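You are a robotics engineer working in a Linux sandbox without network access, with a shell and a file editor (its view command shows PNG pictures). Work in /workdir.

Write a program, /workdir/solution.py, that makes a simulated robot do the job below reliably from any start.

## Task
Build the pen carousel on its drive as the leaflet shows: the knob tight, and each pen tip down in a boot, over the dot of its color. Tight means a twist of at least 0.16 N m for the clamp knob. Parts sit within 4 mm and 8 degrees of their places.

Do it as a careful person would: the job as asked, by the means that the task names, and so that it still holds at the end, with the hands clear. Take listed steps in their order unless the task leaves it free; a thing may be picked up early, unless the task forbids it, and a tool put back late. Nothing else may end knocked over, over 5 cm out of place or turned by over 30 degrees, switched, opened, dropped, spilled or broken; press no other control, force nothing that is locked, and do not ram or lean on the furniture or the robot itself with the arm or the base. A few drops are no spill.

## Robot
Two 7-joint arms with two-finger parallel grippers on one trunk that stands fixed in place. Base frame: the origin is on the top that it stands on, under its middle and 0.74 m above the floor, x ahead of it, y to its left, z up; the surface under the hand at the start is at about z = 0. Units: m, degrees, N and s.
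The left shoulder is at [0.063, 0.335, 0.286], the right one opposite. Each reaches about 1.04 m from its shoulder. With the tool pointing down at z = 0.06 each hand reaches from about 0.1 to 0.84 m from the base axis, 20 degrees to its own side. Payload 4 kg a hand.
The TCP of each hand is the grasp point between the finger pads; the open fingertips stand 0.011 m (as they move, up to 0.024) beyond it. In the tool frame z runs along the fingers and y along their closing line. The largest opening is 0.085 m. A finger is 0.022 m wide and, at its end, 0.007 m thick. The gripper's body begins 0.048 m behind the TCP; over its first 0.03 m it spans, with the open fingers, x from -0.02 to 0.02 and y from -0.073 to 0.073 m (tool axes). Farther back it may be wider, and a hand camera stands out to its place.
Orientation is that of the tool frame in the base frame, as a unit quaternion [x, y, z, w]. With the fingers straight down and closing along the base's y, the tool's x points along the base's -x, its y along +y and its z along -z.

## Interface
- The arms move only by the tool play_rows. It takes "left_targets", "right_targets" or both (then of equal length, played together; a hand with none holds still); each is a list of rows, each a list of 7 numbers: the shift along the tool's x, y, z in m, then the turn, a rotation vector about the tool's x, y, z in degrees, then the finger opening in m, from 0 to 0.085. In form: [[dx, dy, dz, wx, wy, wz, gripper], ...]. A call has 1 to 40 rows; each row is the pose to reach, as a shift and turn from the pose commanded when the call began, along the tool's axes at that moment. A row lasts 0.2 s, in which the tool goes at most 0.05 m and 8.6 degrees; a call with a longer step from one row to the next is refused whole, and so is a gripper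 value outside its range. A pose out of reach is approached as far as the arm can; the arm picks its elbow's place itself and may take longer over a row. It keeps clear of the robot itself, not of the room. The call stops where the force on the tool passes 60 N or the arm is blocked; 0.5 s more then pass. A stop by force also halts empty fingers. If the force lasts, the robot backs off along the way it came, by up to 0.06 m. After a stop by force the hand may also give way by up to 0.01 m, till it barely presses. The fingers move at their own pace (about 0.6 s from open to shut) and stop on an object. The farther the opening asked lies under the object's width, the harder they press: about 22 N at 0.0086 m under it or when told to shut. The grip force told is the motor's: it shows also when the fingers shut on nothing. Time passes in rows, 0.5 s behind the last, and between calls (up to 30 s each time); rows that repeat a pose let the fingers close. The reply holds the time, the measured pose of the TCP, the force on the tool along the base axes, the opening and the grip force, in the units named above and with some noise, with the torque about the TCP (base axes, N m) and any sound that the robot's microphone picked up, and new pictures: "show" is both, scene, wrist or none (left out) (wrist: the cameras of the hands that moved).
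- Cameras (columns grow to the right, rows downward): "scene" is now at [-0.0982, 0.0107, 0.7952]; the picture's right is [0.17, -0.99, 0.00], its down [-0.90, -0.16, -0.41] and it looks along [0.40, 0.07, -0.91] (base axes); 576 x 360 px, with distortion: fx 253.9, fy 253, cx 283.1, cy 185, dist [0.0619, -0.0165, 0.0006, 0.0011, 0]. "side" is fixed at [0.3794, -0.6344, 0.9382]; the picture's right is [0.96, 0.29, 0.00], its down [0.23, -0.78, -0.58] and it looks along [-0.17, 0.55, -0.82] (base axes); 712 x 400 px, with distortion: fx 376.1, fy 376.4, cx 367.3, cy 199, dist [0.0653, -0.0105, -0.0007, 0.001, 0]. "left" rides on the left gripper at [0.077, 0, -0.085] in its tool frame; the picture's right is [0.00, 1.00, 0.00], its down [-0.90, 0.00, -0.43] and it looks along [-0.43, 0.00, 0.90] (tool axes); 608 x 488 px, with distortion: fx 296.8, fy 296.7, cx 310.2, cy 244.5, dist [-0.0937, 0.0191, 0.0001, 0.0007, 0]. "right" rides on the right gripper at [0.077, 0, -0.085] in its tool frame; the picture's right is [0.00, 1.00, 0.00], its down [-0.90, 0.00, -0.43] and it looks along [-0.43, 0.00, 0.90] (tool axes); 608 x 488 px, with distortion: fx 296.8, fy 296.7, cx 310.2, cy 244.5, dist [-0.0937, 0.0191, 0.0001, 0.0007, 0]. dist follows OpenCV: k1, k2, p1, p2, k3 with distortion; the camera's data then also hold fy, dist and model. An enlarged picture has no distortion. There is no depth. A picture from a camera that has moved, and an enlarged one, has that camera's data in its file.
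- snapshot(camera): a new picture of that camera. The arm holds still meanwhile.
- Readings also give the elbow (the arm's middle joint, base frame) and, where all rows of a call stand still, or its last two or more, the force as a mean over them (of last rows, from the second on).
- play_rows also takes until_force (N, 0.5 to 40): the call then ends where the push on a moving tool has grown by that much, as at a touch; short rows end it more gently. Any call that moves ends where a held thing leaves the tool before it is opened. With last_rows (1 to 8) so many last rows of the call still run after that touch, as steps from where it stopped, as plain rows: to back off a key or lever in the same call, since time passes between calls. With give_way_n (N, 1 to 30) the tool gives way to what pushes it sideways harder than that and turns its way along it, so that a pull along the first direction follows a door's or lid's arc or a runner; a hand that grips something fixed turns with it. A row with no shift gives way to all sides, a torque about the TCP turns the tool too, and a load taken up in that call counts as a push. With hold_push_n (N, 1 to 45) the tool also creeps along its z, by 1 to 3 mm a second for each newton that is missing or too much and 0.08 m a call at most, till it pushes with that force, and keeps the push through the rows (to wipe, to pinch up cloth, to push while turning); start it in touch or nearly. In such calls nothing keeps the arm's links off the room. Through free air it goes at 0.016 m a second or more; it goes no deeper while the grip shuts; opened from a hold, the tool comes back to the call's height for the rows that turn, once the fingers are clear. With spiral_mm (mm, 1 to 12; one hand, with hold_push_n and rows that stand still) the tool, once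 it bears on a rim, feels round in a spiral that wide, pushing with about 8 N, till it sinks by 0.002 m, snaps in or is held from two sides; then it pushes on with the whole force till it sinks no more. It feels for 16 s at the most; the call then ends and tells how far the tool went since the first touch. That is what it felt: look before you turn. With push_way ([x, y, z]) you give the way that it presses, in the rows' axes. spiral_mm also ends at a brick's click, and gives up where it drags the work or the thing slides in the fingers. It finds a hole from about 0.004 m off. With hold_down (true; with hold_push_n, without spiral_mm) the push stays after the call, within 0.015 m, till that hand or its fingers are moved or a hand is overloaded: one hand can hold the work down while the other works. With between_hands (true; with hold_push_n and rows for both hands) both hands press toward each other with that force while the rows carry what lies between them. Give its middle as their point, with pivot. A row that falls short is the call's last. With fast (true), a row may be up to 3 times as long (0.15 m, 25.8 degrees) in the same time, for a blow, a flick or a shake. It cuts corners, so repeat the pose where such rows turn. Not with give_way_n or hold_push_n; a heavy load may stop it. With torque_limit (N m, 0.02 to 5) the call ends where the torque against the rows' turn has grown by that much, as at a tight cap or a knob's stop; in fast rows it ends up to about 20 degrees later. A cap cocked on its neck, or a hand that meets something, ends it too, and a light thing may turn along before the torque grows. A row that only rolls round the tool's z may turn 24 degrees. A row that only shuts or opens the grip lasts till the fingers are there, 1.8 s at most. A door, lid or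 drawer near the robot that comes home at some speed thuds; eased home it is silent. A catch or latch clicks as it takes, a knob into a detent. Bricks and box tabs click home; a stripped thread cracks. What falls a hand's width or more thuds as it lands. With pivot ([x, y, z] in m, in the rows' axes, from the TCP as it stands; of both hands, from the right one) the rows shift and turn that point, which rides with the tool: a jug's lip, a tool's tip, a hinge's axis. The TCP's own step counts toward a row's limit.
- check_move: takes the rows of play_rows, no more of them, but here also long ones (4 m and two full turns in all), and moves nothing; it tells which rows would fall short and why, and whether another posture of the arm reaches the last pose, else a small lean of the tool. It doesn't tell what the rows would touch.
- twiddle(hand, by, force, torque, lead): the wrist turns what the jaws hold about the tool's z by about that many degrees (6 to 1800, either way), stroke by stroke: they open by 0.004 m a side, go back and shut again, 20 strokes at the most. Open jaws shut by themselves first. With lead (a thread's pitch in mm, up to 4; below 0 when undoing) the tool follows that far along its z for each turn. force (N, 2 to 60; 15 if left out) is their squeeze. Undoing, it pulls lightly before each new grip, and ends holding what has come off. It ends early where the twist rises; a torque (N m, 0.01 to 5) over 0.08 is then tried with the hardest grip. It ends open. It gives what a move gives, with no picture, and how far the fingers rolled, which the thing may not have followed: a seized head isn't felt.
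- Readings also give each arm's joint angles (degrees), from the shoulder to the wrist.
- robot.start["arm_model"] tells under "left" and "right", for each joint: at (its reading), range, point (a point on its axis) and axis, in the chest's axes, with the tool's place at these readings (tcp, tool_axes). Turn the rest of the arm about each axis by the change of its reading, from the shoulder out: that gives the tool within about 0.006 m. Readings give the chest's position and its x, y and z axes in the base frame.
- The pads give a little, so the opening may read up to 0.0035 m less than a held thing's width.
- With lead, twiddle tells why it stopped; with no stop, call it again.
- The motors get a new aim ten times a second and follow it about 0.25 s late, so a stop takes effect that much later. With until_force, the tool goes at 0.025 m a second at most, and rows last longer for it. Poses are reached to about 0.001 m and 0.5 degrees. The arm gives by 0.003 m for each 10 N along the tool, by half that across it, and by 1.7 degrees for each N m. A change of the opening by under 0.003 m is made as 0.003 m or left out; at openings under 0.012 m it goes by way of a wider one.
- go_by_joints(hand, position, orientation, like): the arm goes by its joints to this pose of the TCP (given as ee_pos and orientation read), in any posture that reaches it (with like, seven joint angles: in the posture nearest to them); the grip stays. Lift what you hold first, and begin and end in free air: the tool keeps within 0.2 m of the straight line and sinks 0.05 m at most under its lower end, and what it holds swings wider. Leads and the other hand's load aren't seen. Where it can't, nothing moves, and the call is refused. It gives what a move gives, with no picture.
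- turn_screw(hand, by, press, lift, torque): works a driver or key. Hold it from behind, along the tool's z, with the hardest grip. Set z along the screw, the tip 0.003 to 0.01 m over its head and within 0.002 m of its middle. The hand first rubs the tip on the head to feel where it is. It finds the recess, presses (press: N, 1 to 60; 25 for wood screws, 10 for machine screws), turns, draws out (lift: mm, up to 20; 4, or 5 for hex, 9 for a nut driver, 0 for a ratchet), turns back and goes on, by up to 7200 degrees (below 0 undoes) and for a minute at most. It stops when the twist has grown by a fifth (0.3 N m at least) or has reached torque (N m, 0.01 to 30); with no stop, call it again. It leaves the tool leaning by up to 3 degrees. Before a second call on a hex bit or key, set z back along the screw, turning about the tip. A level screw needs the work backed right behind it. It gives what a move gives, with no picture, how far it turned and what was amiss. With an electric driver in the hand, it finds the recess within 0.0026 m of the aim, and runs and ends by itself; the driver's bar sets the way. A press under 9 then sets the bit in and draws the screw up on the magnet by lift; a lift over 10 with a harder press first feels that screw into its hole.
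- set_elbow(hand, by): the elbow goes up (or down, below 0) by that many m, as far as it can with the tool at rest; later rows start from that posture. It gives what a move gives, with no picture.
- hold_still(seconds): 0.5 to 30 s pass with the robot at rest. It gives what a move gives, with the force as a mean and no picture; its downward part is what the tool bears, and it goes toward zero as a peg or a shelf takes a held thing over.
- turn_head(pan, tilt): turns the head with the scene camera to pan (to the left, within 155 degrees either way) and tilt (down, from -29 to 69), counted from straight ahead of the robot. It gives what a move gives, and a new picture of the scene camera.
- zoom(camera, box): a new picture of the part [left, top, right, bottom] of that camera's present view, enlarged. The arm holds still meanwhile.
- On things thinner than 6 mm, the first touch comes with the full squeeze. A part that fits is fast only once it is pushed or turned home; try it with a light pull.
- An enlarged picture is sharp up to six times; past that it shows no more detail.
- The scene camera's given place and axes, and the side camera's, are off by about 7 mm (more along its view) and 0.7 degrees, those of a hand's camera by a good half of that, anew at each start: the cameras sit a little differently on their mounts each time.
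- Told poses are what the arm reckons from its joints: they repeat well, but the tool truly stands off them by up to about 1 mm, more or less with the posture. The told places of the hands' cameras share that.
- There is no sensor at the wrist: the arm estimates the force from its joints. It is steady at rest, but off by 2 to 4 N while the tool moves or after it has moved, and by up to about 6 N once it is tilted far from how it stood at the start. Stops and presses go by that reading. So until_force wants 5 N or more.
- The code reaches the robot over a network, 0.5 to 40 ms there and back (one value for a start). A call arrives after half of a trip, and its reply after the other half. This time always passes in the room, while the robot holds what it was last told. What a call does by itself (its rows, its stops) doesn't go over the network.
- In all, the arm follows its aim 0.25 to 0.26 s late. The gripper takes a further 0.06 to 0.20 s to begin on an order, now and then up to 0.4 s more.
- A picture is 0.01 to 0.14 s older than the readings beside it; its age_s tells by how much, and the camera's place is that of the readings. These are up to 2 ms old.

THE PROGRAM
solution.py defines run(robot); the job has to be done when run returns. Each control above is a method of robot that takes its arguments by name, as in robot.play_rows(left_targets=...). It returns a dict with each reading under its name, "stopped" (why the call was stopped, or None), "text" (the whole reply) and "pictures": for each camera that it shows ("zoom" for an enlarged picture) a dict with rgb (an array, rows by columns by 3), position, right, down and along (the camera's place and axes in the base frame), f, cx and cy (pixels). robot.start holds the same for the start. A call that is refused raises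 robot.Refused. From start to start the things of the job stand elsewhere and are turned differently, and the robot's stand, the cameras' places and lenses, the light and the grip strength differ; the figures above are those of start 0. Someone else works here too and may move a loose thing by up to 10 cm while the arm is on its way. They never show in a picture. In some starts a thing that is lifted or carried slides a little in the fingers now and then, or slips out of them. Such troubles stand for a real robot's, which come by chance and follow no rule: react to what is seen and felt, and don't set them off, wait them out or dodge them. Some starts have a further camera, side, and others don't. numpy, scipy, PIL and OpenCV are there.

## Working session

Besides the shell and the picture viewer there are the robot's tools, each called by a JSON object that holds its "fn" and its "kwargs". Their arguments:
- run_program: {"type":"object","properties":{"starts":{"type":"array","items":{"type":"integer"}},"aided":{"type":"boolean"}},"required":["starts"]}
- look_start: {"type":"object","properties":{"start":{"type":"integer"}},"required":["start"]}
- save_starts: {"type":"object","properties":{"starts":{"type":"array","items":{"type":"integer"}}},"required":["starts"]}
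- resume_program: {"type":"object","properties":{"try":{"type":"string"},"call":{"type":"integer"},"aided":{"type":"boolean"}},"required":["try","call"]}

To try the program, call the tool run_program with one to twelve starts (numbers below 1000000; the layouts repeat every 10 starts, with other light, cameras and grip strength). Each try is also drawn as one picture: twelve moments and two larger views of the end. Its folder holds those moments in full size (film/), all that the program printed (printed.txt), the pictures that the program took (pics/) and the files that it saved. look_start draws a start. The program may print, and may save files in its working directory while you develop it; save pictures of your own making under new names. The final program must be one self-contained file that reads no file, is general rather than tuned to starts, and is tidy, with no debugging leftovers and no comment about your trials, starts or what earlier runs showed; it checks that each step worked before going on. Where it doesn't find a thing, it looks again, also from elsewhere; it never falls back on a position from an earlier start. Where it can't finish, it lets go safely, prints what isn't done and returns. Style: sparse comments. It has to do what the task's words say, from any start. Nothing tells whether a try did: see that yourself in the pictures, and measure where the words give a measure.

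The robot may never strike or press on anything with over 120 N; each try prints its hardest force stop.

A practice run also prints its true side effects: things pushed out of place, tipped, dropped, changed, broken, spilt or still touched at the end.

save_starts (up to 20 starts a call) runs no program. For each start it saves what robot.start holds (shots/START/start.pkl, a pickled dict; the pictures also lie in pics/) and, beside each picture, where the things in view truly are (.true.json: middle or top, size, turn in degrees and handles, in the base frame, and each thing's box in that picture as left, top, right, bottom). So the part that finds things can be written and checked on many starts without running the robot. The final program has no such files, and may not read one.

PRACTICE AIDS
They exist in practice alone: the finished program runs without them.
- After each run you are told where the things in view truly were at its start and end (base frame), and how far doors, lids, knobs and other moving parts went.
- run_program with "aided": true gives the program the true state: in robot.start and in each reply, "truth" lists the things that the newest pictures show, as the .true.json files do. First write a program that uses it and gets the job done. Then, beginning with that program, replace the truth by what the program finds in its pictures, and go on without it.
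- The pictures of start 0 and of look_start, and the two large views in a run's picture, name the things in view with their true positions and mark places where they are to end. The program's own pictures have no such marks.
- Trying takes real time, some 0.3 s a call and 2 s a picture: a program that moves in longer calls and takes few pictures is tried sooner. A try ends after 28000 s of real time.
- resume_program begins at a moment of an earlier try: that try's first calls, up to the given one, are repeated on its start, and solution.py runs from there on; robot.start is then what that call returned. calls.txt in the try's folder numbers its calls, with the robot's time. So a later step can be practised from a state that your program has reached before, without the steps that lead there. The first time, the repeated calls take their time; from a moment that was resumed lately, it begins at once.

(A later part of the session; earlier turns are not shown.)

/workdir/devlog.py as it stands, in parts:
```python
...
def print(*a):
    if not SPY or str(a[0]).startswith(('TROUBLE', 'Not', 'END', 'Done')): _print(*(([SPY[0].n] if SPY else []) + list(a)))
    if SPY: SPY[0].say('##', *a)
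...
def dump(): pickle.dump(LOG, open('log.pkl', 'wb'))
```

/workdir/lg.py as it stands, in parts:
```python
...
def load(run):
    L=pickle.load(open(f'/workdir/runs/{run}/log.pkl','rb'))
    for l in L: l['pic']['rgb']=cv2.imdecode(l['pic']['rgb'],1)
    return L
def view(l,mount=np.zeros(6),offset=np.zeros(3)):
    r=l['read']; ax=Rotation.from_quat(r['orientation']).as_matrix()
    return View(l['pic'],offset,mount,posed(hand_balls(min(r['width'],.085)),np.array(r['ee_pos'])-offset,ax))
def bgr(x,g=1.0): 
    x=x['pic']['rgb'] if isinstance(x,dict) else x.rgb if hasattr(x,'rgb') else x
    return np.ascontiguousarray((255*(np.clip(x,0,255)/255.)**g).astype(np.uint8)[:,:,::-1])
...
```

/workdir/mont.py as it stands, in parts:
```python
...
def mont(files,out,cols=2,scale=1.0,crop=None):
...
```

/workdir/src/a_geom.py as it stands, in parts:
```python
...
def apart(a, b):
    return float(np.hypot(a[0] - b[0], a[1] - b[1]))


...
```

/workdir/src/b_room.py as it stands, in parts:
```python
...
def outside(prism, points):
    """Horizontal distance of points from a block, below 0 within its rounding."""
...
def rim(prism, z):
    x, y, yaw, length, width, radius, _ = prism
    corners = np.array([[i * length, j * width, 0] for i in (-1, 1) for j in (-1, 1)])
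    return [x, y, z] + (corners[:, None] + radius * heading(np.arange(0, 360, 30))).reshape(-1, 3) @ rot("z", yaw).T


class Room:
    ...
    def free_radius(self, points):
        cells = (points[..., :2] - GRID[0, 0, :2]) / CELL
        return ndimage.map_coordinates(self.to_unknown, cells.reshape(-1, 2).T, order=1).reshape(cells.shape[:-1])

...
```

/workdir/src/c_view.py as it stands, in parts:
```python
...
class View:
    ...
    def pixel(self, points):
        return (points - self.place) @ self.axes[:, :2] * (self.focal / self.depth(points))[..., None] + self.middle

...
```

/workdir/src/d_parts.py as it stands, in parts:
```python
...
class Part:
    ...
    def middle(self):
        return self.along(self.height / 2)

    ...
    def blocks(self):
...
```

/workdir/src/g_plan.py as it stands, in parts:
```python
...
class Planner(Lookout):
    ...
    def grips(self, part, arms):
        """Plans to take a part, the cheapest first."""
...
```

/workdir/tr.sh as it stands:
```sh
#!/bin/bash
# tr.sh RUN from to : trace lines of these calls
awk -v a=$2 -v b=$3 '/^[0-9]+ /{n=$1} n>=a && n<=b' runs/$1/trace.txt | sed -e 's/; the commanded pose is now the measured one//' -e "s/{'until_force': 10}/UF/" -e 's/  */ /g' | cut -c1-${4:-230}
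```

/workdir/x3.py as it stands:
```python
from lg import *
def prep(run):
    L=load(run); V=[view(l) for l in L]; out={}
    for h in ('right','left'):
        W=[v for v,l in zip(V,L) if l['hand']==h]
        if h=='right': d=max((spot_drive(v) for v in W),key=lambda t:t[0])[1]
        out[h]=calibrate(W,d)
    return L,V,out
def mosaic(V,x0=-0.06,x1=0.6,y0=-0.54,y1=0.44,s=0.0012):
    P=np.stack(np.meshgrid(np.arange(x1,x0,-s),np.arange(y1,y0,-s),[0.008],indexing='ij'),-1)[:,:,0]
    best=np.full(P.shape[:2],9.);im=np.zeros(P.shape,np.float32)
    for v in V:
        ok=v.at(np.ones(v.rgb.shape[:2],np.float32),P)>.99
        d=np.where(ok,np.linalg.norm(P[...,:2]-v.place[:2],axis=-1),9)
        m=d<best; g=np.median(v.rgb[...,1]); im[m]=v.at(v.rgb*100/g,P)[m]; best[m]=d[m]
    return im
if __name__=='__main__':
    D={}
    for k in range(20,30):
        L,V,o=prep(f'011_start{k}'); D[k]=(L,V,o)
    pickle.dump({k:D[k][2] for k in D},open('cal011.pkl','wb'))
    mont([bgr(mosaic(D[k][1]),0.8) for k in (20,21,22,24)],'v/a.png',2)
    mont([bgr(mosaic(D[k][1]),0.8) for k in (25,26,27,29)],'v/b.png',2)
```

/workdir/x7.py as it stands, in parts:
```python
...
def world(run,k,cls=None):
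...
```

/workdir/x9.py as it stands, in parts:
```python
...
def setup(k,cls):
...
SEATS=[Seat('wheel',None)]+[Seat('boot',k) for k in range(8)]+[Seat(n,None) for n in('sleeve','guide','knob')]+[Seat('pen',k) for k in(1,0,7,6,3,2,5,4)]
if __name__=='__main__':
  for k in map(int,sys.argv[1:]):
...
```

View /workdir/runs/014_start46/film.png

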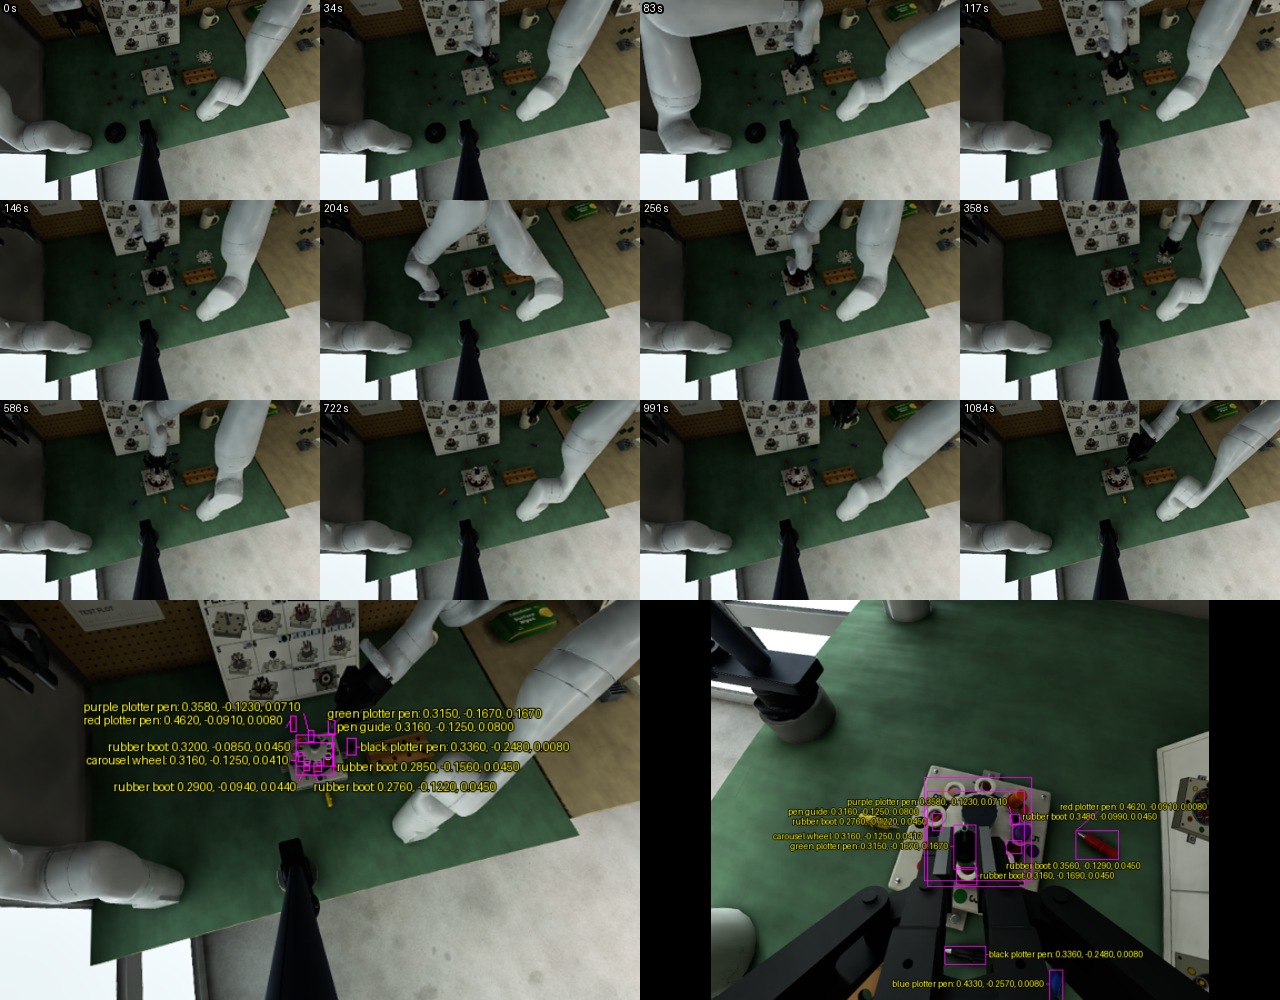

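```bash
cd /workdir && ./tr.sh 014_start46 30 120 200
```

```text
30 go_b l 62+1.1 [0.2903 0.0801 0.3401] q [ 45 4 -2 96 0 80 -47] F [0.2, -0.7, 1.3] w 0.0852 0.0 
31 zoom l [124, 0, 484, 290] # 13
32 go_b l 64+1.6 [0.4306 0.0807 0.3395] q [ 34 19 0 78 0 84 -34] F [1.3, 0.4, 0.0] w 0.0852 0.1 
33 zoom l [124, 0, 484, 290] # 14
34 go_b l 72+8.0 [ 0.3414 -0.1113 0.1594] q [58 36 2 83 -1 61 94] F [-0.4, 0.7, 1.0] w 0.0852 0.1 
35 zoom l [140, 38, 480, 311] # 15
36 go_b l 77+4.9 [ 0.3049 -0.0975 0.1901] q [59 31 -1 87 0 62 11] F [0.1, 0.5, -0.6] w 0.0852 0.1 
37 zoom l [158, 46, 460, 288] # 16
38 go_b l 83+5.9 [ 0.2891 -0.1402 0.1699] q [ 64 36 1 82 -1 62 -92] F [0.4, 0.2, 1.0] w 0.0852 0.1 
39 zoom l [146, 40, 473, 302] # 17
## cal left [ 0.3155 -0.1246 0.0263 -0.0915] [ 0.0001 0.0029 -0.0012 0.0003 -0.0037 0.0021] 35 0.06
40 go_b l 100+16.7 [0.3597 0.3315 0.3998] q [11 -2 11 92 0 90 0] F [0.5, -1.1, 0.2] w 0.0852 0.0 
41 go_b r 102+2.1 [ 0.3897 -0.3297 0.2993] q [ 3 4 3 104 0 72 50] F [2.6, -1.4, -1.2] w 0.0852 0.0 
42 go_b r 105+3.3 [0.0711 0.1649 0.1198] q [ 58 49 -54 91 43 64 87] F [1.3, -1.2, -0.6] w 0.0852 0.0 
43 zoom r [184, 124, 437, 327] # 18
## track wheel [-0.6229 -1.4997 0. ] 0.85
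## take wheel None right cost 0.7 [0.0704 0.1633 0.012 ] 0.028 0.04 0
44 play r 107+1.8 [0.0709 0.1632 0.0703] q [ 60 53 -51 94 47 58 84] F [0.4, 1.5, -0.1] w 0.04 0.1 (2, [1.3, -1.0, 50.0, 40.0]) 
45 play r 109+2.1 [0.0705 0.1629 0.0349] q [ 61 56 -48 95 50 54 82] F [2.3, -1.5, 0.0] w 0.04 0.1 (8, [0.0, 0.0, 35.0, 40.0]) UF 
46 play r 110+1.4 [0.0705 0.1629 0.0352] q [ 61 56 -48 95 50 54 82] F [2.8, -1.7, 0.1] w 0.028 23.2 (1, [0.0, 0.0, 0.0, 20.0]) 
47 play r 111+1.1 [0.0706 0.1635 0.0553] q [ 60 54 -50 94 48 56 84] F [0.7, -1.2, -1.6] w 0.028 23.2 (3, [0.0, 0.0, -20.0, 20.0]) 
48 play r 112+1.0 [0.0705 0.1634 0.105 ] q [ 59 50 -53 92 44 61 86] F [1.3, -0.7, -0.1] w 0.028 23.6 (2, [0.0, 0.0, -50.0, 20.0]) 
49 go_b r 116+3.6 [ 0.3153 -0.126 0.2204] q [ 35 9 -3 114 0 57 52] F [0.2, 0.0, -4.8] w 0.028 23.7 
50 go_b r 117+1.3 [ 0.3149 -0.1256 0.1596] q [ 35 15 -3 121 1 45 52] F [0.6, -2.3, 0.2] w 0.028 24.0 
51 zoom r [137, 160, 482, 437] # 19
## load [-2.0237 0. 0.314 ] [ 0.0026 0.1272 -0.891 ] 0.62
52 play r 118+0.8 [ 0.3155 -0.1231 0.1599] q [ 36 15 -3 120 0 45 50] F [0.9, -2.5, 0.4] w 0.028 23.6 (1, [2.1, 0.0, -0.3, 20.0]) 
53 play r 122+4.5 [ 0.3157 -0.1235 0.0645] q [ 36 28 -3 127 2 25 49] F [3.1, 0.8, 0.5] w 0.028 23.7 (20, [-0.1, 0.3, 96.0, 20.0]) UF 
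## seat Seat(kind='wheel', dot=None) short -0.0 cost 0.2
54 play r 124+1.1 [ 0.3152 -0.1235 0.0642] q [ 36 28 -3 127 2 25 49] F [0.5, 0.9, 0.0] w 0.0328 0.1 (1, [0.0, 0.0, 0.0, 33.0]) 
55 play r 125+1.1 [ 0.315 -0.1234 0.0997] q [ 37 22 -1 125 0 32 51] F [1.5, -0.9, -1.6] w 0.0328 0.1 (3, [0.0, -0.1, -35.0, 33.0]) 
56 play r 126+0.9 [ 0.3158 -0.1236 0.15 ] q [ 37 16 -2 121 0 43 51] F [-0.5, -0.9, -0.8] w 0.0328 0.1 (2, [-0.0, 0.1, -50.0, 33.0]) 
57 zoom r [184, 128, 434, 328] # 20
## inspect [-0.3806 0.2949 0. ] 0.75
58 go_b r 129+3.6 [ 0.3387 -0.2955 0.1193] q [ 48 20 52 133 -26 38 23] F [2.2, 0.0, 0.6] w 0.0328 0.1 
59 zoom r [220, 152, 398, 296] # 21
## track boot [0.4165 0.0516 0. ] 0.88
## take boot None right cost 0.9 [ 0.3389 -0.2952 0.0095] 0.016 0.028 0
60 play r 130+1.2 [ 0.3386 -0.2957 0.0693] q [ 38 27 41 136 -39 28 35] F [0.8, -2.3, 0.5] w 0.028 0.1 (2, [0.4, -0.1, 50.0, 28.0]) 
61 play r 132+2.1 [ 0.3384 -0.2952 0.0343] q [ 29 32 30 138 -49 20 44] F [-0.6, -1.7, 0.1] w 0.028 0.1 (8, [0.0, 0.0, 35.0, 28.0]) UF 
62 play r 133+0.9 [ 0.3382 -0.2952 0.0342] q [ 29 32 30 138 -49 20 44] F [-0.4, -2.1, 0.2] w 0.0136 4.4 (1, [0.0, 0.0, 0.0, 12.5]) 
63 play r 134+1.1 [ 0.3391 -0.295 0.0548] q [ 34 29 37 137 -43 25 39] F [1.2, -0.5, 0.7] w 0.0136 4.6 (3, [0.0, 0.0, -20.0, 12.5]) 
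64 play r 135+0.9 [ 0.3386 -0.2956 0.1042] q [ 45 22 48 134 -29 34 26] F [2.3, -1.8, -2.3] w 0.0136 4.0 (2, [0.0, 0.0, -50.0, 12.5]) 
65 go_b r 138+3.0 [ 0.3568 -0.1256 0.1591] q [ 34 18 -1 115 1 46 10] F [0.4, -3.2, -1.1] w 0.0136 4.5 
66 zoom r [209, 214, 409, 375] # 22
## load [-6.3152 -0. 7.3893] [-0. 2.4689 0. ] 0.62
67 play r 139+0.7 [ 0.3621 -0.1206 0.166 ] q [ 34 20 -1 111 1 52 9] F [-0.8, -3.5, -1.4] w 0.0136 4.5 (1, [7.7, 0.0, -7.1, 12.5]) 
68 play r 143+4.1 [ 0.3619 -0.1208 0.0775] q [ 35 30 -1 117 2 35 8] F [-0.8, -0.7, 0.0] w 0.0136 3.9 (18, [4.2, -0.4, 88.4, 12.5]) UF 
## seat Seat(kind='boot', dot=0) short -0.3 cost 0.1
69 play r 144+0.9 [ 0.3619 -0.1207 0.0776] q [ 35 30 -1 117 2 35 8] F [-0.9, -0.7, 0.0] w 0.0216 0.1 (1, [0.0, 0.0, 0.0, 21.0]) 
70 play r 145+1.1 [ 0.362 -0.121 0.1128] q [ 34 26 -1 115 2 42 8] F [-1.0, -1.3, -1.4] w 0.0216 0.1 (3, [-1.6, 0.1, -35.0, 21.0]) 
71 play r 146+1.0 [ 0.3647 -0.1175 0.1632] q [ 34 21 -2 111 2 51 8] F [-0.2, 0.0, -0.8] w 0.0216 0.0 (2, [1.6, -0.1, -50.0, 21.0]) 
72 zoom r [250, 179, 369, 274] # 23
## inspect [ 0.0342 -0.3959 0. ] 0.56
73 go_b r 149+2.6 [ 0.4763 -0.1632 0.1187] q [ 22 32 0 102 0 46 38] F [-0.8, 0.7, -0.5] w 0.0216 0.0 
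74 zoom r [219, 153, 398, 297] # 24
## track boot [0.7561 0.2925 0. ] 0.88
## take boot None right cost 1.0 [ 0.4765 -0.1624 0.0095] 0.016 0.028 0
75 play r 150+1.3 [ 0.4766 -0.1623 0.0687] q [ 22 37 0 104 0 39 38] F [1.5, 0.1, 0.2] w 0.0284 0.0 (2, [0.6, 0.5, 50.0, 28.0]) 
76 play r 152+2.1 [ 0.4763 -0.1623 0.0341] q [ 22 41 0 106 0 34 38] F [0.2, -1.5, -0.4] w 0.0284 0.2 (8, [0.0, 0.0, 35.0, 28.0]) UF 
77 play r 153+1.1 [ 0.4763 -0.1623 0.034 ] q [ 22 41 0 106 0 34 38] F [-0.1, -1.1, -0.2] w 0.014 3.3 (1, [0.0, 0.0, 0.0, 12.5]) 
78 play r 154+1.1 [ 0.4759 -0.1625 0.0545] q [ 22 38 0 105 0 36 38] F [0.5, -0.9, -2.3] w 0.014 2.8 (3, [0.0, 0.0, -20.0, 12.5]) 
79 play r 155+0.9 [ 0.4761 -0.1624 0.1048] q [ 21 33 -1 103 1 44 38] F [1.3, -1.4, -1.2] w 0.014 3.4 (2, [0.0, 0.0, -50.0, 12.5]) 
80 go_b r 157+1.5 [ 0.3445 -0.0958 0.1585] q [ 38 19 -1 114 1 47 50] F [0.7, -0.2, -0.8] w 0.014 3.2 
81 zoom r [210, 216, 409, 376] # 25
## load [-4.2057 0. 4.8955] [ 0. 1.6297 -0. ] 0.54
82 play r 158+0.8 [ 0.3451 -0.0906 0.164 ] q [ 40 20 -1 112 2 49 48] F [1.1, -1.2, -2.4] w 0.014 3.2 (1, [5.0, -0.0, -4.8, 12.5]) 
83 play r 162+4.1 [ 0.3447 -0.0907 0.0753] q [ 40 30 -1 118 3 33 46] F [1.0, -1.3, -1.9] w 0.014 3.1 (18, [2.4, -0.1, 88.5, 12.5]) UF 
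## seat Seat(kind='boot', dot=1) short 0.0 cost 0.2
84 play r 163+0.9 [ 0.3446 -0.0908 0.0752] q [ 40 30 -1 118 3 33 46] F [1.2, -1.7, -1.7] w 0.0208 0.2 (1, [0.0, 0.0, 0.0, 21.0]) 
85 play r 164+1.1 [ 0.3446 -0.0905 0.1108] q [ 40 25 -2 116 3 40 47] F [0.1, -2.4, -2.1] w 0.0208 0.1 (3, [-0.9, 0.0, -35.0, 21.0]) 
86 play r 165+0.9 [ 0.3451 -0.0887 0.1606] q [ 39 20 -2 112 3 49 47] F [0.1, 0.5, -1.0] w 0.0208 0.0 (2, [0.9, -0.0, -50.0, 21.0]) 
87 zoom r [249, 177, 369, 274] # 26
## inspect [ 0.0729 -0.6411 0. ] 0.41
88 go_b r 167+2.8 [ 0.1957 -0.0131 0.1191] q [ 64 22 -3 121 2 38 52] F [0.4, -2.2, 0.0] w 0.0208 0.0 
89 zoom r [221, 153, 400, 297] # 27
## track boot [ 1.0358 -0.0959 0. ] 0.91
## take boot None right cost 0.8 [ 0.1971 -0.0134 0.0095] 0.016 0.028 0
90 play r 169+1.4 [ 0.1974 -0.0137 0.0683] q [ 64 28 -3 124 3 28 51] F [0.8, -1.2, 0.8] w 0.0276 0.0 (2, [-0.6, 0.8, 50.0, 28.0]) 
91 play r 171+2.1 [ 0.1973 -0.0136 0.0337] q [ 64 34 -2 125 4 21 50] F [0.4, 0.3, 1.4] w 0.0276 0.1 (8, [0.0, 0.0, 35.0, 28.0]) UF 
92 play r 172+1.5 [ 0.1973 -0.0136 0.0336] q [ 64 34 -2 125 4 21 50] F [0.6, -0.3, 0.3] w 0.0136 3.8 (1, [0.0, 0.0, 0.0, 12.5]) 
93 play r 173+0.8 [ 0.1971 -0.0134 0.0464] q [ 64 32 -3 125 4 24 50] F [0.0, -1.4, -0.6] w 0.0128 0.1 (3, [0.0, 0.0, -20.0, 12.5]) stopped in row 2 (right hand): the held thing left the tool
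## TROUBLE stopped in row 2 (right hand): the held thing left the tool
94 play r 174+0.9 [ 0.1971 -0.0134 0.0465] q [ 64 32 -3 125 4 24 50] F [-0.1, -1.4, -0.7] w 0.0188 0.1 (1, [0.0, 0.0, 0.0, 18.8]) 
95 play r 175+1.1 [ 0.1972 -0.014 0.1503] q [ 62 18 -6 118 2 44 51] F [1.5, 0.1, -1.8] w 0.0188 0.0 (3, [-0.2, -0.4, -103.6, 18.8]) 
96 go_b r 177+1.8 [ 0.1972 -0.0135 0.26 ] q [ 62 8 -5 107 1 65 44] F [-1.1, -1.9, -0.1] w 0.0188 0.0 
97 zoom r [124, 0, 484, 290] # 28
98 go_b r 181+3.9 [ 0.1961 -0.0135 0.1192] q [ 64 22 -3 121 2 38 82] F [0.5, -0.7, -0.9] w 0.0188 0.1 
99 zoom r [220, 152, 399, 296] # 29
## track boot [ 0.5169 -0.0696 0. ] 0.92
## take boot None right cost 0.8 [ 0.1965 -0.0141 0.0095] 0.016 0.028 0
100 play r 182+1.4 [ 0.1961 -0.0139 0.0688] q [ 64 28 -3 124 3 28 80] F [-0.2, -0.7, -0.1] w 0.0276 0.0 (2, [-0.5, 0.2, 50.0, 28.0]) 
101 play r 184+2.1 [ 0.196 -0.0139 0.0344] q [ 65 34 -2 125 4 21 80] F [0.9, 1.1, -1.0] w 0.0276 0.1 (8, [0.0, 0.0, 35.0, 28.0]) UF 
102 play r 185+0.9 [ 0.196 -0.0139 0.0343] q [ 65 34 -2 125 4 21 80] F [0.7, 1.2, -1.3] w 0.014 2.7 (1, [0.0, 0.0, 0.0, 12.5]) 
103 play r 186+1.1 [ 0.1966 -0.014 0.0546] q [ 64 30 -3 125 4 25 80] F [0.4, -0.7, -1.7] w 0.014 3.3 (3, [0.0, 0.0, -20.0, 12.5]) 
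104 play r 187+0.9 [ 0.1962 -0.0141 0.1049] q [ 65 23 -2 122 2 35 82] F [0.2, -0.9, -2.3] w 0.014 3.5 (2, [0.0, 0.0, -50.0, 12.5]) 
105 go_b r 189+1.6 [ 0.3153 -0.0831 0.1597] q [ 45 18 2 116 -1 46 92] F [1.7, -0.5, -1.0] w 0.014 3.6 
106 zoom r [210, 217, 409, 377] # 30
## load [-3.7409 0. 3.8628] [0. 1.5325 0. ] 0.66
107 play r 190+0.8 [ 0.312 -0.0799 0.1631] q [ 48 17 2 116 1 47 88] F [1.7, -1.3, -0.6] w 0.014 2.9 (1, [4.5, -0.0, -3.7, 12.5]) 
108 play r 194+4.1 [ 0.3114 -0.0805 0.0742] q [ 47 28 1 122 2 30 87] F [-0.5, -0.5, 1.0] w 0.014 2.9 (18, [2.6, 0.1, 88.5, 12.5]) UF 
## seat Seat(kind='boot', dot=2) short -0.3 cost 0.2
109 play r 195+0.9 [ 0.3117 -0.08 0.0745] q [ 47 28 1 122 2 30 87] F [-0.5, -0.4, 0.3] w 0.0208 0.0 (1, [0.0, 0.0, 0.0, 21.0]) 
110 play r 196+1.1 [ 0.311 -0.0803 0.1095] q [ 47 24 1 120 2 37 87] F [0.7, -0.9, -0.9] w 0.0208 0.0 (3, [-1.0, -0.0, -35.0, 21.0]) 
111 play r 197+0.9 [ 0.3098 -0.0784 0.1604] q [ 46 18 0 116 2 46 87] F [1.0, 0.2, -1.4] w 0.0208 0.2 (2, [1.0, 0.0, -50.0, 21.0]) 
112 zoom r [250, 177, 370, 274] # 31
## inspect [0.0798 0.1331 0. ] 0.54
113 go_b r 199+2.5 [0.251 0.1111 0.119 ] q [65 35 -2 95 2 50 97] F [0.8, -2.9, -0.8] w 0.0208 0.2 
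114 zoom r [219, 153, 398, 296] # 32
## track boot [ 0.0768 -0.3507 0. ] 0.88
## take boot None right cost 0.6 [0.2514 0.1104 0.0095] 0.016 0.028 0
115 play r 201+1.6 [0.2514 0.1095 0.0688] q [65 40 -2 98 2 42 97] F [-0.6, -1.2, 1.7] w 0.028 0.0 (2, [-0.2, -0.3, 50.0, 28.0]) 
116 play r 203+2.1 [0.2517 0.1106 0.0343] q [65 43 -3 99 3 38 96] F [0.2, -1.5, 1.9] w 0.028 0.0 (8, [0.0, 0.0, 35.0, 28.0]) UF 
117 play r 204+1.1 [0.2516 0.1105 0.0342] q [65 43 -3 99 3 38 96] F [0.6, -1.4, 1.6] w 0.014 3.8 (1, [0.0, 0.0, 0.0, 12.5]) 
118 play r 205+1.1 [0.2511 0.1101 0.054 ] q [65 41 -2 99 2 40 97] F [1.2, -0.3, -3.0] w 0.014 3.6 (3, [0.0, 0.0, -20.0, 12.5]) 
119 play r 206+0.9 [0.2513 0.11 0.1045] q [65 36 -3 96 2 47 97] F [1.3, -1.6, -1.3] w 0.014 4.0 (2, [0.0, 0.0, -50.0, 12.5]) 
120 go_b r 208+1.9 [ 0.2858 -0.0965 0.1594] q [ 44 14 -2 121 0 44 119] F [0.9, 0.2, -0.9] w 0.014 3.9 
```

```bash
cd /workdir && for r in 013_start43 013_start46 013_start48 014_start43 014_start46 014_start48; do echo $r; grep -B1 -h "left the tool" runs/$r/trace.txt | grep -v TROUBLE | grep -v '^--' | sed -e 's/  */ /g' | cut -c1-150; done; cat y2.py | head -30
```

```text
013_start43
013_start46
013_start48
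014_start43
014_start46
92 play r 172+1.5 [ 0.1973 -0.0136 0.0336] q [ 64 34 -2 125 4 21 50] F [0.6, -0.3, 0.3] w 0.0136 3.8 (1, [0.0, 0.0, 0.0, 12.5]) 
93 play r 173+0.8 [ 0.1971 -0.0134 0.0464] q [ 64 32 -3 125 4 24 50] F [0.0, -1.4, -0.6] w 0.0128 0.1 (3, [0.0, 0.0, -20.0, 12.5]) stopped in row 2 (r
197 play l 321+0.9 [0.381 0.0112 0.051 ] q [ 44 39 0 104 0 37 45] F [-0.6, 1.2, -0.7] w 0.0248 22.8 (2, [0.0, 0.0, -20.0, 17.0]) 
198 play l 322+1.0 [0.3809 0.0108 0.1006] q [ 44 34 -1 102 1 44 45] F [-0.2, 0.4, -0.8] w 0.014 0.1 (3, [0.0, 0.0, -50.0, 17.0]) stopped in row 3 (lef
326 go_b r 712+2.0 [ 0.3589 -0.1391 0.3334] q [ -4 11 0 108 -43 83 -56] F [1.5, -3.5, 1.7] w 0.012 16.9 
327 go_b r 717+5.0 [ 0.4448 -0.4161 0.0935] q [ 53 52 54 115 2 37 -102] F [-0.7, -1.1, -0.9] w 0.0036 0.0 stopped (right hand): the held thing left th
014_start48
60 play l 126+0.9 [0.2943 0.2953 0.0333] q [ 6 34 -1 131 -2 30 -4] F [0.9, -0.4, 0.5] w 0.0135 5.1 (1, [0.0, 0.0, 0.0, 12.5]) 
61 play l 127+1.0 [0.2944 0.2952 0.0535] q [ 6 30 -1 131 -2 34 -4] F [0.1, 0.1, 0.7] w 0.0124 0.0 (3, [-5.2, 0.0, -19.3, 12.5]) stopped in row 3 (left
129 play r 231+2.1 [0.3958 0.0512 0.0341] q [49 46 1 93 -1 41 57] F [-1.3, -0.2, -0.9] w 0.0275 0.1 (8, [0.0, 0.0, 35.0, 28.0]) {'until_force': 10} 
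130 play r 233+2.3 [0.3967 0.0516 0.0342] q [49 46 1 93 -1 42 57] F [-0.8, -1.6, -1.0] w 0.0135 6.0 (1, [0.0, 0.0, 0.0, 12.5]) stopped in row 1 (right
131 play r 234+1.2 [0.396 0.0515 0.0543] q [49 44 0 92 0 44 57] F [0.6, -1.9, -2.7] w 0.0119 0.1 (2, [-0.3, -0.6, -19.9, 12.5]) stopped in row 2 (righ
178 play r 297+2.2 [0.0906 0.1261 0.0344] q [ 56 54 -50 102 53 51 49] F [-0.3, -2.4, -1.3] w 0.0275 0.0 (8, [0.0, 0.0, 35.0, 28.0]) {'until_force': 10
179 play r 299+2.0 [0.0906 0.1262 0.0346] q [ 56 54 -50 103 53 51 49] F [0.0, -2.7, -0.7] w 0.014 3.8 (1, [0.0, 0.0, 0.0, 12.5]) stopped in row 1 (rig
213 play l 351+2.1 [0.5474 0.1679 0.0333] q [ 9 46 -1 96 -23 38 -81] F [-0.1, -1.1, 0.6] w 0.0284 0.0 (8, [9.1, 0.0, 33.8, 28.0]) {'until_force': 10} 
214 play l 353+2.1 [0.5477 0.168 0.0333] q [ 9 46 -1 96 -23 38 -81] F [0.6, 0.3, 0.0] w 0.014 5.0 (1, [0.0, 0.0, 0.0, 12.5]) stopped in row 1 (left ha
235 play r 388+1.0 [0.1575 0.2268 0.1033] q [ 71 46 -1 78 -17 58 -77] F [-0.6, -3.0, 2.1] w 0.014 3.9 (2, [-12.9, 0.0, -48.3, 12.5]) 
236 go_b r 390+2.1 [0.2865 0.0923 0.1278] q [ 67 32 22 103 -36 48 -82] F [-0.3, -3.6, -0.2] w 0.0119 0.1 stopped (right hand): the held thing left the
from lg import *
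ims=[]
def nominal(kind,t):
    part=Part(kind,[0,0,0],np.eye(3)) if kind!='pen' else Part(kind,[0,0,.0085],lying(0))
    for tip,axes,w,_ in holds(part):
        if abs(math.degrees(math.asin(axes[2,0]))-t)<1:
            p=tip-fingertip(w)*axes[:,2]; return part.moved(-axes.T@p,axes.T)
for run,ids in (('014_start43',(36,49,62,65)),('014_start46',(61,68,82,22))):
    L=load(run); C,_=cals(run); tk={i:t for i,t,_ in tagged(run,'load')}
    for i in ids:
        l=L[i]; v=view(l,*C[l['hand']]); p,ax=pose(l,C[l['hand']][1])
        part=nominal(tk[i][2],int(tk[i][-1])).moved(p,ax)
        im=bgr(v,.7); seen=v.unhidden([]); im[seen==0]=im[seen==0]*.6+(60,0,0)
        ims.append(draw(im,v,part)[:,104:504])
mont(ims,'v/a.png',4)
```

```bash
cd /workdir && cat > z1.py <<'E'
# top views of the rooms
from x9 import *
def top(job,centre,half=0.09,px=300):
    g=np.stack(np.meshgrid(np.linspace(half,-half,px),np.linspace(half,-half,px),[0],indexing='ij'),-1)[:,:,0]+centre
    im=np.zeros((px,px,3),np.uint8)+np.uint8([60,110,60]); z=np.zeros((px,px))
    im[job.room.free_radius(g)<=0]=0
    for col,bs in [((200,200,200),job.room.posts+job.room.fixtures)]+[((60,60,255) if apart(p.middle,centre)<.003 else (255,160,60),p.blocks()) for p in job.room.parts]:
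        for b in bs:
            m=(outside(b,g)<=0)&(z<b[6]); z[m]=b[6]; im[m]=np.array(col)*min(1,.5+b[6]*15)
    return im
if __name__=='__main__':
    ims=[]
    for k in (0,1,2,5,6,7,9):
        job=setup(k,Planner)
        for p in job.room.parts:
            g=job.grips(p,job.arms)
            if not g or g[0].cost>2.6:
                print(k,p.kind,p.dot,p.middle.round(3),g and round(g[0].cost,1))
                im=top(job,p.middle); cv2.putText(im,'L%d %s %s'%(k,p.dot,g and round(g[0].cost,1)),(5,15),0,.5,(255,255,255)); ims.append(im)
    ims+=[ims[0]*0]*(-len(ims)%4)
    cv2.imwrite('v/a.png',np.vstack([np.hstack(ims[i:i+4]) for i in range(0,len(ims),4)]))
E
time python z1.py
```

```text
0 pen 6 [ 0.293 -0.088  0.007] []
0 pen 4 [ 0.305 -0.112  0.008] 2.9
2 pen 6 [ 0.176 -0.098  0.009] []
5 pen 5 [ 0.21  -0.316  0.01 ] 3.0
5 pen 3 [ 0.24  -0.378  0.008] []
7 pen 1 [ 0.154 -0.355  0.008] []
7 pen 0 [ 0.18  -0.422  0.007] []
7 pen 2 [ 0.017 -0.236  0.009] []
9 pen 6 [ 0.408 -0.073  0.008] 3.7
real	0m36.825s
user	0m36.179s
sys	0m0.723s
```

View /workdir/v/a.png

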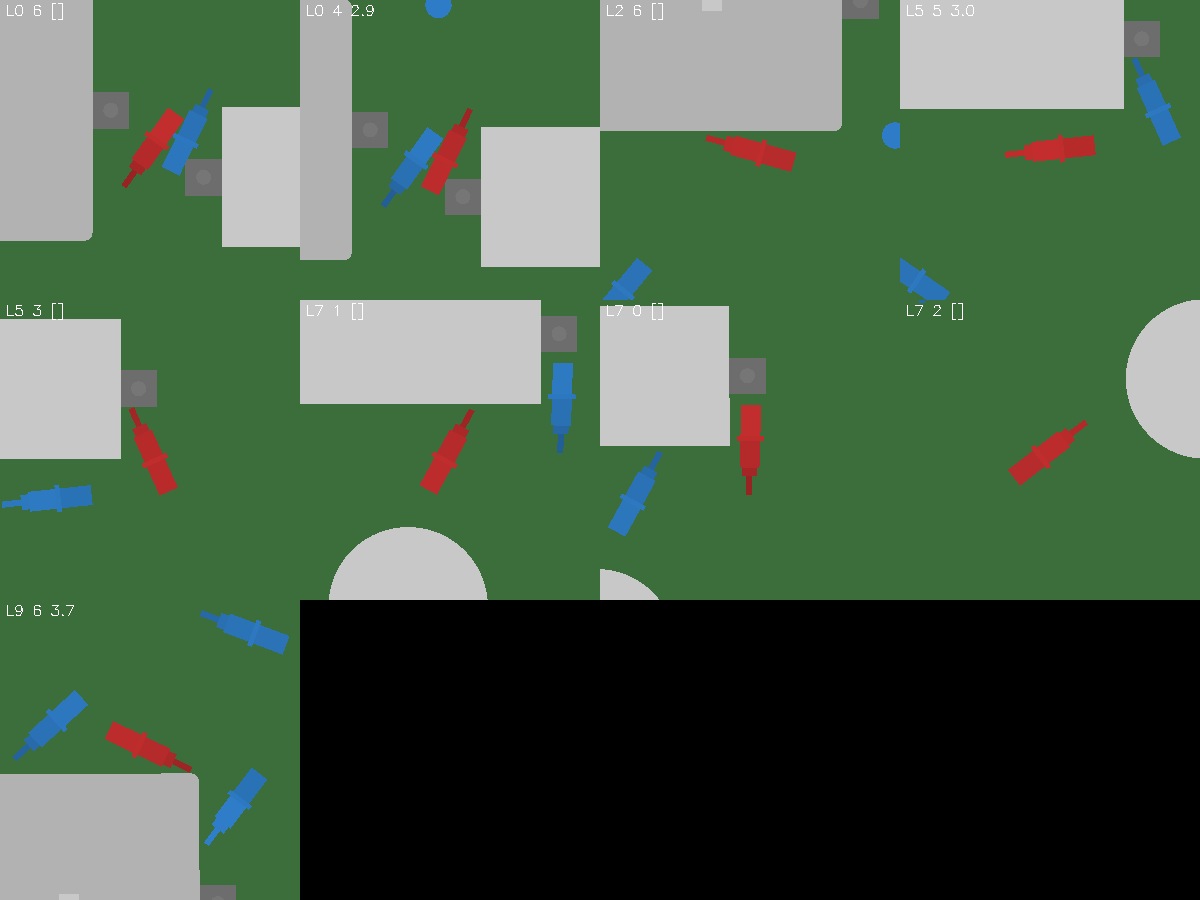

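```bash
cd /workdir && ./tr.sh 014_start48 128 132 330; cat x7.py; ls shots/0 shots/0/pics; python - <<'E'
import json
d=json.load(open('/workdir/shots/1/pics/000_scene.true.json')); print(type(d)); print(json.dumps(d)[:900])
E
```

```text
128 play r 229+1.4 [0.3962 0.0518 0.0686] q [49 42 1 92 -1 46 57] F [-3.1, -0.7, -0.7] w 0.0275 0.1 (2, [0.9, 0.2, 50.0, 28.0]) 
129 play r 231+2.1 [0.3958 0.0512 0.0341] q [49 46 1 93 -1 41 57] F [-1.3, -0.2, -0.9] w 0.0275 0.1 (8, [0.0, 0.0, 35.0, 28.0]) UF 
130 play r 233+2.3 [0.3967 0.0516 0.0342] q [49 46 1 93 -1 42 57] F [-0.8, -1.6, -1.0] w 0.0135 6.0 (1, [0.0, 0.0, 0.0, 12.5]) stopped in row 1 (right hand): the held thing left the tool
131 play r 234+1.2 [0.396 0.0515 0.0543] q [49 44 0 92 0 44 57] F [0.6, -1.9, -2.7] w 0.0119 0.1 (2, [-0.3, -0.6, -19.9, 12.5]) stopped in row 2 (right hand): the held thing left the tool
## TROUBLE stopped in row 2 (right hand): the held thing left the tool
132 play r 235+0.9 [0.3959 0.0515 0.0543] q [49 44 0 92 0 44 57] F [0.6, -1.9, -2.7] w 0.0184 0.0 (1, [0.0, 0.0, 0.0, 17.9]) 
from lg import *
from sim import Fake
from x3 import mosaic
def world(run,k,cls=None):
    L=load(run); job=(cls or Lookout)(Fake(k%10)); V=[]
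    for arm in job.arms: job.park(arm)
    for arm in job.arms[::-1]:
        W=[view(l) for l in L[:18] if l['hand']==arm.name]
        rough=job.drive if job.drive is not None else max(map(spot_drive,W[:6]),key=lambda t:t[0])[1]
        assert job.adjust(arm,W[:6],W[6:],rough); V+=W[:6]
    job.map_room(V)
    return L,V,job
def picture(job,V):
    im=bgr(mosaic(V,x0=-.1),.8); px=lambda s:(np.c_[.44-s[:,1],.6-s[:,0]]/.0012).astype(np.int32)
    for p in job.room.parts:
        for s in p.solids(): cv2.polylines(im,[cv2.convexHull(px(s))],True,(0,255,255))
        cv2.putText(im,'%s %.2f'%(p.kind[:2] if p.dot is None else 'pu or br ye bk re gr bl'.split()[p.dot],p.score),(int((.44-p.p[1])/.0012)+12,int((.6-p.p[0])/.0012)),0,.4,(255,255,255))
    for b in job.room.fixtures+job.room.posts: cv2.polylines(im,[cv2.convexHull(px(rim(b,0)))],True,(255,0,255))
    for u in px(GRID[job.room.to_unknown==0][::3]): cv2.circle(im,tuple(u.tolist()),1,(0,0,255),-1)
    return im
if __name__=='__main__':
    ims=[]
    for k in map(int,sys.argv[1:]):
        t=time.time(); L,V,job=world(f'012_start{k}',k); P=job.room.parts
        print(k,round(time.time()-t),round(job.room.wall,2),round(job.flats),{n:sum(p.kind==n for p in P) for n in SHAPES},' '.join('%d:%.2f/%.2f'%(p.dot,p.unlike[p.dot],np.delete(p.unlike,p.dot).min()) for p in sorted((p for p in P if p.kind=='pen'),key=lambda p:p.dot)))
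        if k==30: print(job.arms[0].palette.dots)
        ims.append(picture(job,V))
        r=job.room; pickle.dump(dict(fixtures=r.fixtures,wall=r.wall,to_unknown=r.to_unknown,drive=job.drive,flats=job.flats,dots=job.arms[0].palette.dots,parts=[(p.kind,p.p,p.axes,p.dot) for p in P]),open(f'v/room{k%10}.pkl','wb'))
    mont(ims[:4],'v/a.png',2)
shots/0:
pics
start.pkl

shots/0/pics:
000_left.json
000_left.png
000_left.true.json
000_right.json
000_right.png
000_right.true.json
000_scene.json
000_scene.png
000_scene.true.json
000_side.json
000_side.png
000_side.true.json
<class 'dict'>
{"time_s": 0.0, "things": [{"name": "carousel wheel", "centre": [0.416, 0.243, 0.012], "size": [0.11, 0.11, 0.024], "yaw": -17.0, "tilt": 0, "foot_top_z": [0.0, 0.024], "box": [209, 138, 235, 160]}, {"name": "rubber boot", "centre": [0.169, 0.156, 0.01], "size": [0.016, 0.016, 0.019], "yaw": -105.0, "tilt": 0, "foot_top_z": [0.0, 0.019], "box": [237, 200, 242, 206]}, {"name": "rubber boot", "centre": [0.112, 0.211, 0.01], "size": [0.016, 0.016, 0.019], "yaw": -127.0, "tilt": 0, "foot_top_z": [0.0, 0.019], "box": [220, 215, 226, 220]}, {"name": "rubber boot", "centre": [0.383, 0.049, 0.01], "size": [0.016, 0.016, 0.019], "yaw": 162.0, "tilt": 0, "foot_top_z": [0.0, 0.019]}, {"name": "rubber boot", "centre": [0.209, 0.309, 0.01], "size": [0.016, 0.016, 0.019], "yaw": 144.0, "tilt": 0, "foot_top_z": [0.0, 0.019], "box": [197, 191, 202, 196]}, {"name": "rubber boot", "centre": [0.281, -0.126
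```

```bash
cd /workdir && cat > z2.py <<'E'
from x7 import *
for run,k in (('014_start43',43),('014_start48',48)):
    L,V,job=world(run,k); r=job.room; P=r.parts
    pickle.dump(dict(fixtures=r.fixtures,wall=r.wall,to_unknown=r.to_unknown,drive=job.drive,flats=job.flats,dots=job.arms[0].palette.dots,parts=[(p.kind,p.p,p.axes,p.dot) for p in P]),open(f'v/room{k%10}.pkl','wb'))
from z1 import *
ims=[]
for k in (0,1,2,3,5,6,7,8,9):
    job=setup(k,Planner); g=top(job,np.array([.28,-.04,0]),.46,420); ims.append(g); print(k,job.drive,round(job.flats),np.round(job.room.fixtures[7][:3],3))
cv2.imwrite('v/a.png',np.vstack([np.hstack(ims[i:i+3]) for i in range(0,9,3)]))
E
time python z2.py
```

```text
cal right [ 0.3171 -0.0242  0.0263  0.0853] [-0.0026 -0.0021 -0.0037 -0.0046 -0.0039 -0.004 ] 40 0.08
cal left [ 0.3155 -0.0248  0.0263 -0.0454] [ 0.0028  0.0011 -0.0023  0.0046  0.0008  0.0046] 40 0.11
cal right [ 0.3165 -0.0738  0.0263 -0.1451] [ 0.0018 -0.0018  0.0014 -0.0108 -0.0042  0.0053] 40 0.28
cal left [ 0.3174 -0.0752  0.0263  0.1209] [ 0.001  -0.0029  0.0012 -0.0021 -0.0003 -0.0004] 40 0.09
0 [ 0.3172  0.0252  0.0263 -0.0258] 0 [ 0.277 -0.221 89.983]
1 [0.2663 0.0257 0.0263 0.0148] 0 [ 0.225 -0.22  89.985]
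2 [ 0.2661 -0.0746  0.0263  0.0041] 0 [ 0.226 -0.319 90.087]
3 [ 0.3171 -0.0242  0.0263  0.0853] 0 [ 0.277 -0.27  90.039]
5 [ 0.3176 -0.0252  0.0263  0.0996] 0 [ 0.277 -0.271 90.012]
6 [ 0.3151 -0.1249  0.0263 -0.0654] 0 [ 0.274 -0.369 89.883]
7 [ 0.2655 -0.0754  0.0263  0.0087] 0 [ 0.224 -0.32  90.016]
8 [ 0.3165 -0.0738  0.0263 -0.1451] 0 [ 0.275 -0.319 89.943]
9 [ 0.3154 -0.0241  0.0263  0.2547] 0 [ 0.276 -0.271 90.19 ]
real	0m32.592s
user	0m32.589s
sys	0m1.426s
```

View /workdir/v/a.png

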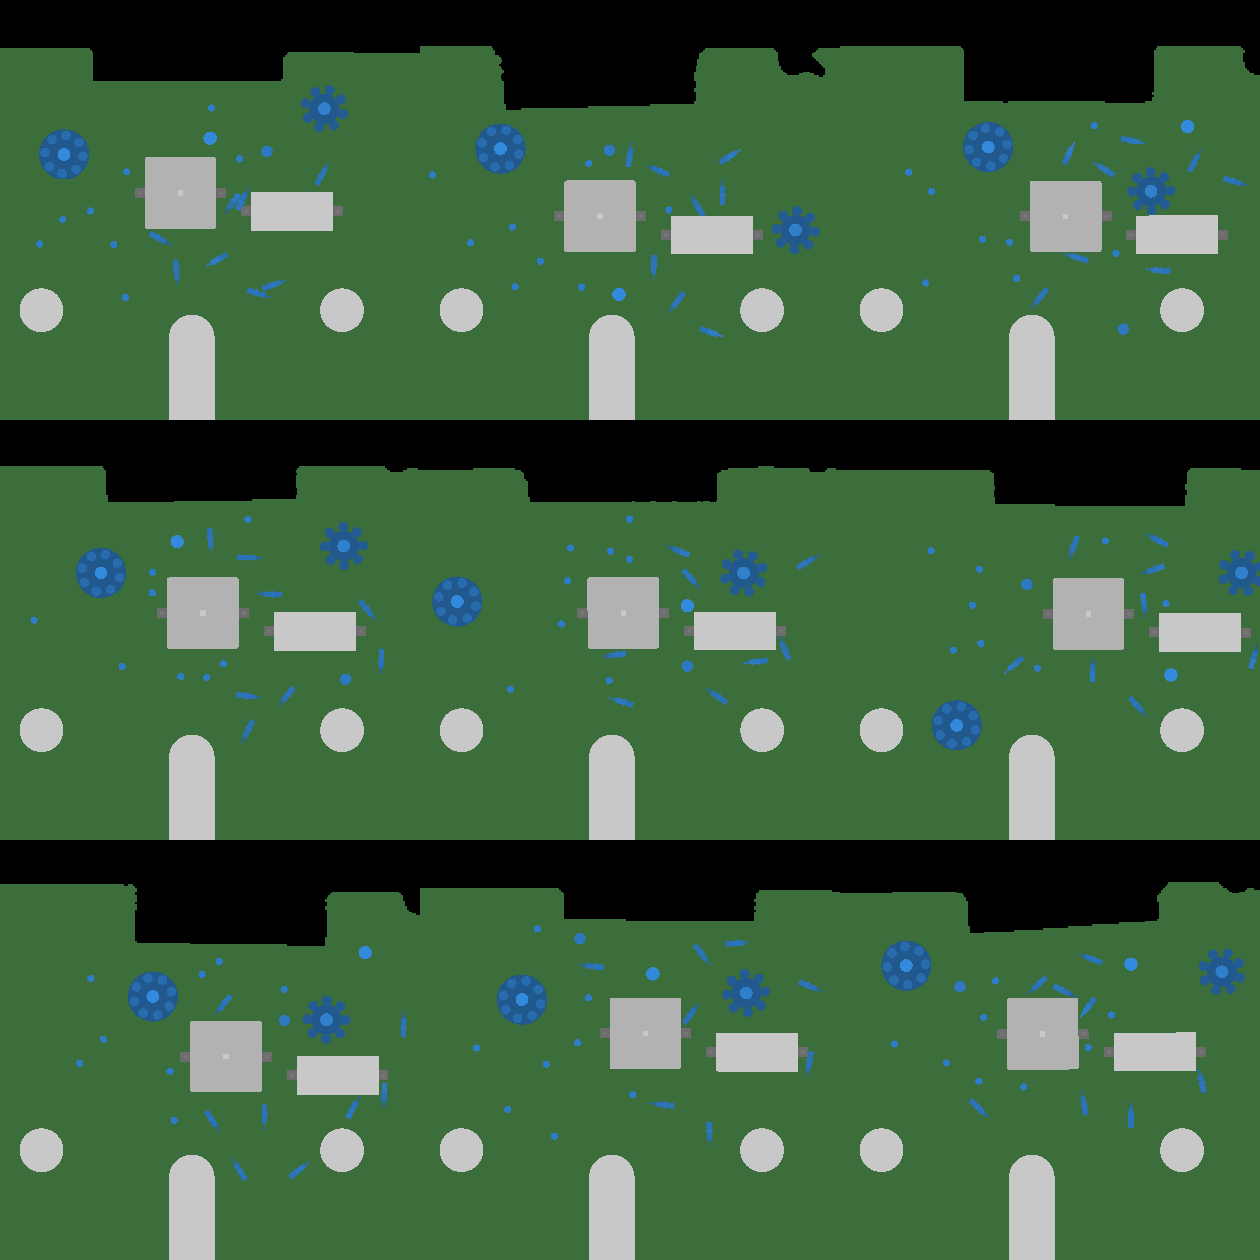

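```bash
cd /workdir && cat > z3.py <<'E'
from x7 import *
L,V,job=world('012_start31',31)
rack=job.room.fixtures[7]; ims=[]
for l,v in zip(L[:9],[view(l,job.arms[1].mount) for l in L[:9]]):
    u=v.pixel(np.array([rack[0],rack[1],.02]))
    if 0<u[0]<608 and 0<u[1]<488:
        im=bgr(v,.7); s=2
        im=cv2.resize(im,None,fx=s,fy=s,interpolation=cv2.INTER_CUBIC)
        for z,c in((.034,(0,255,255)),(0,(255,0,255))):
            for w in v.pixel(rim(rack,z))*s+.5: cv2.circle(im,tuple(np.round(w).astype(int).tolist()),2,c,-1)
        x,y=np.clip((u*s-[300,200]).astype(int),0,[608*s-600,488*s-400]); ims.append(im[y:y+400,x:x+600]); print(v.place)
mont(ims[:4],'v/a.png',2)
E
python z3.py
```

```text
cal right [0.2663 0.0257 0.0263 0.0148] [-0.0003 -0.0055  0.0061 -0.0038  0.0076  0.002 ] 37 0.14
cal left [0.2669 0.025  0.0263 0.1419] [ 0.0039 -0.0009 -0.0082 -0.0082  0.0007 -0.0029] 42 0.15
[ 0.3686 -0.4187  0.4177]
[ 0.2606 -0.4187  0.4028]
[ 0.2614 -0.1491  0.4018]
[ 0.3699 -0.1489  0.4174]
```

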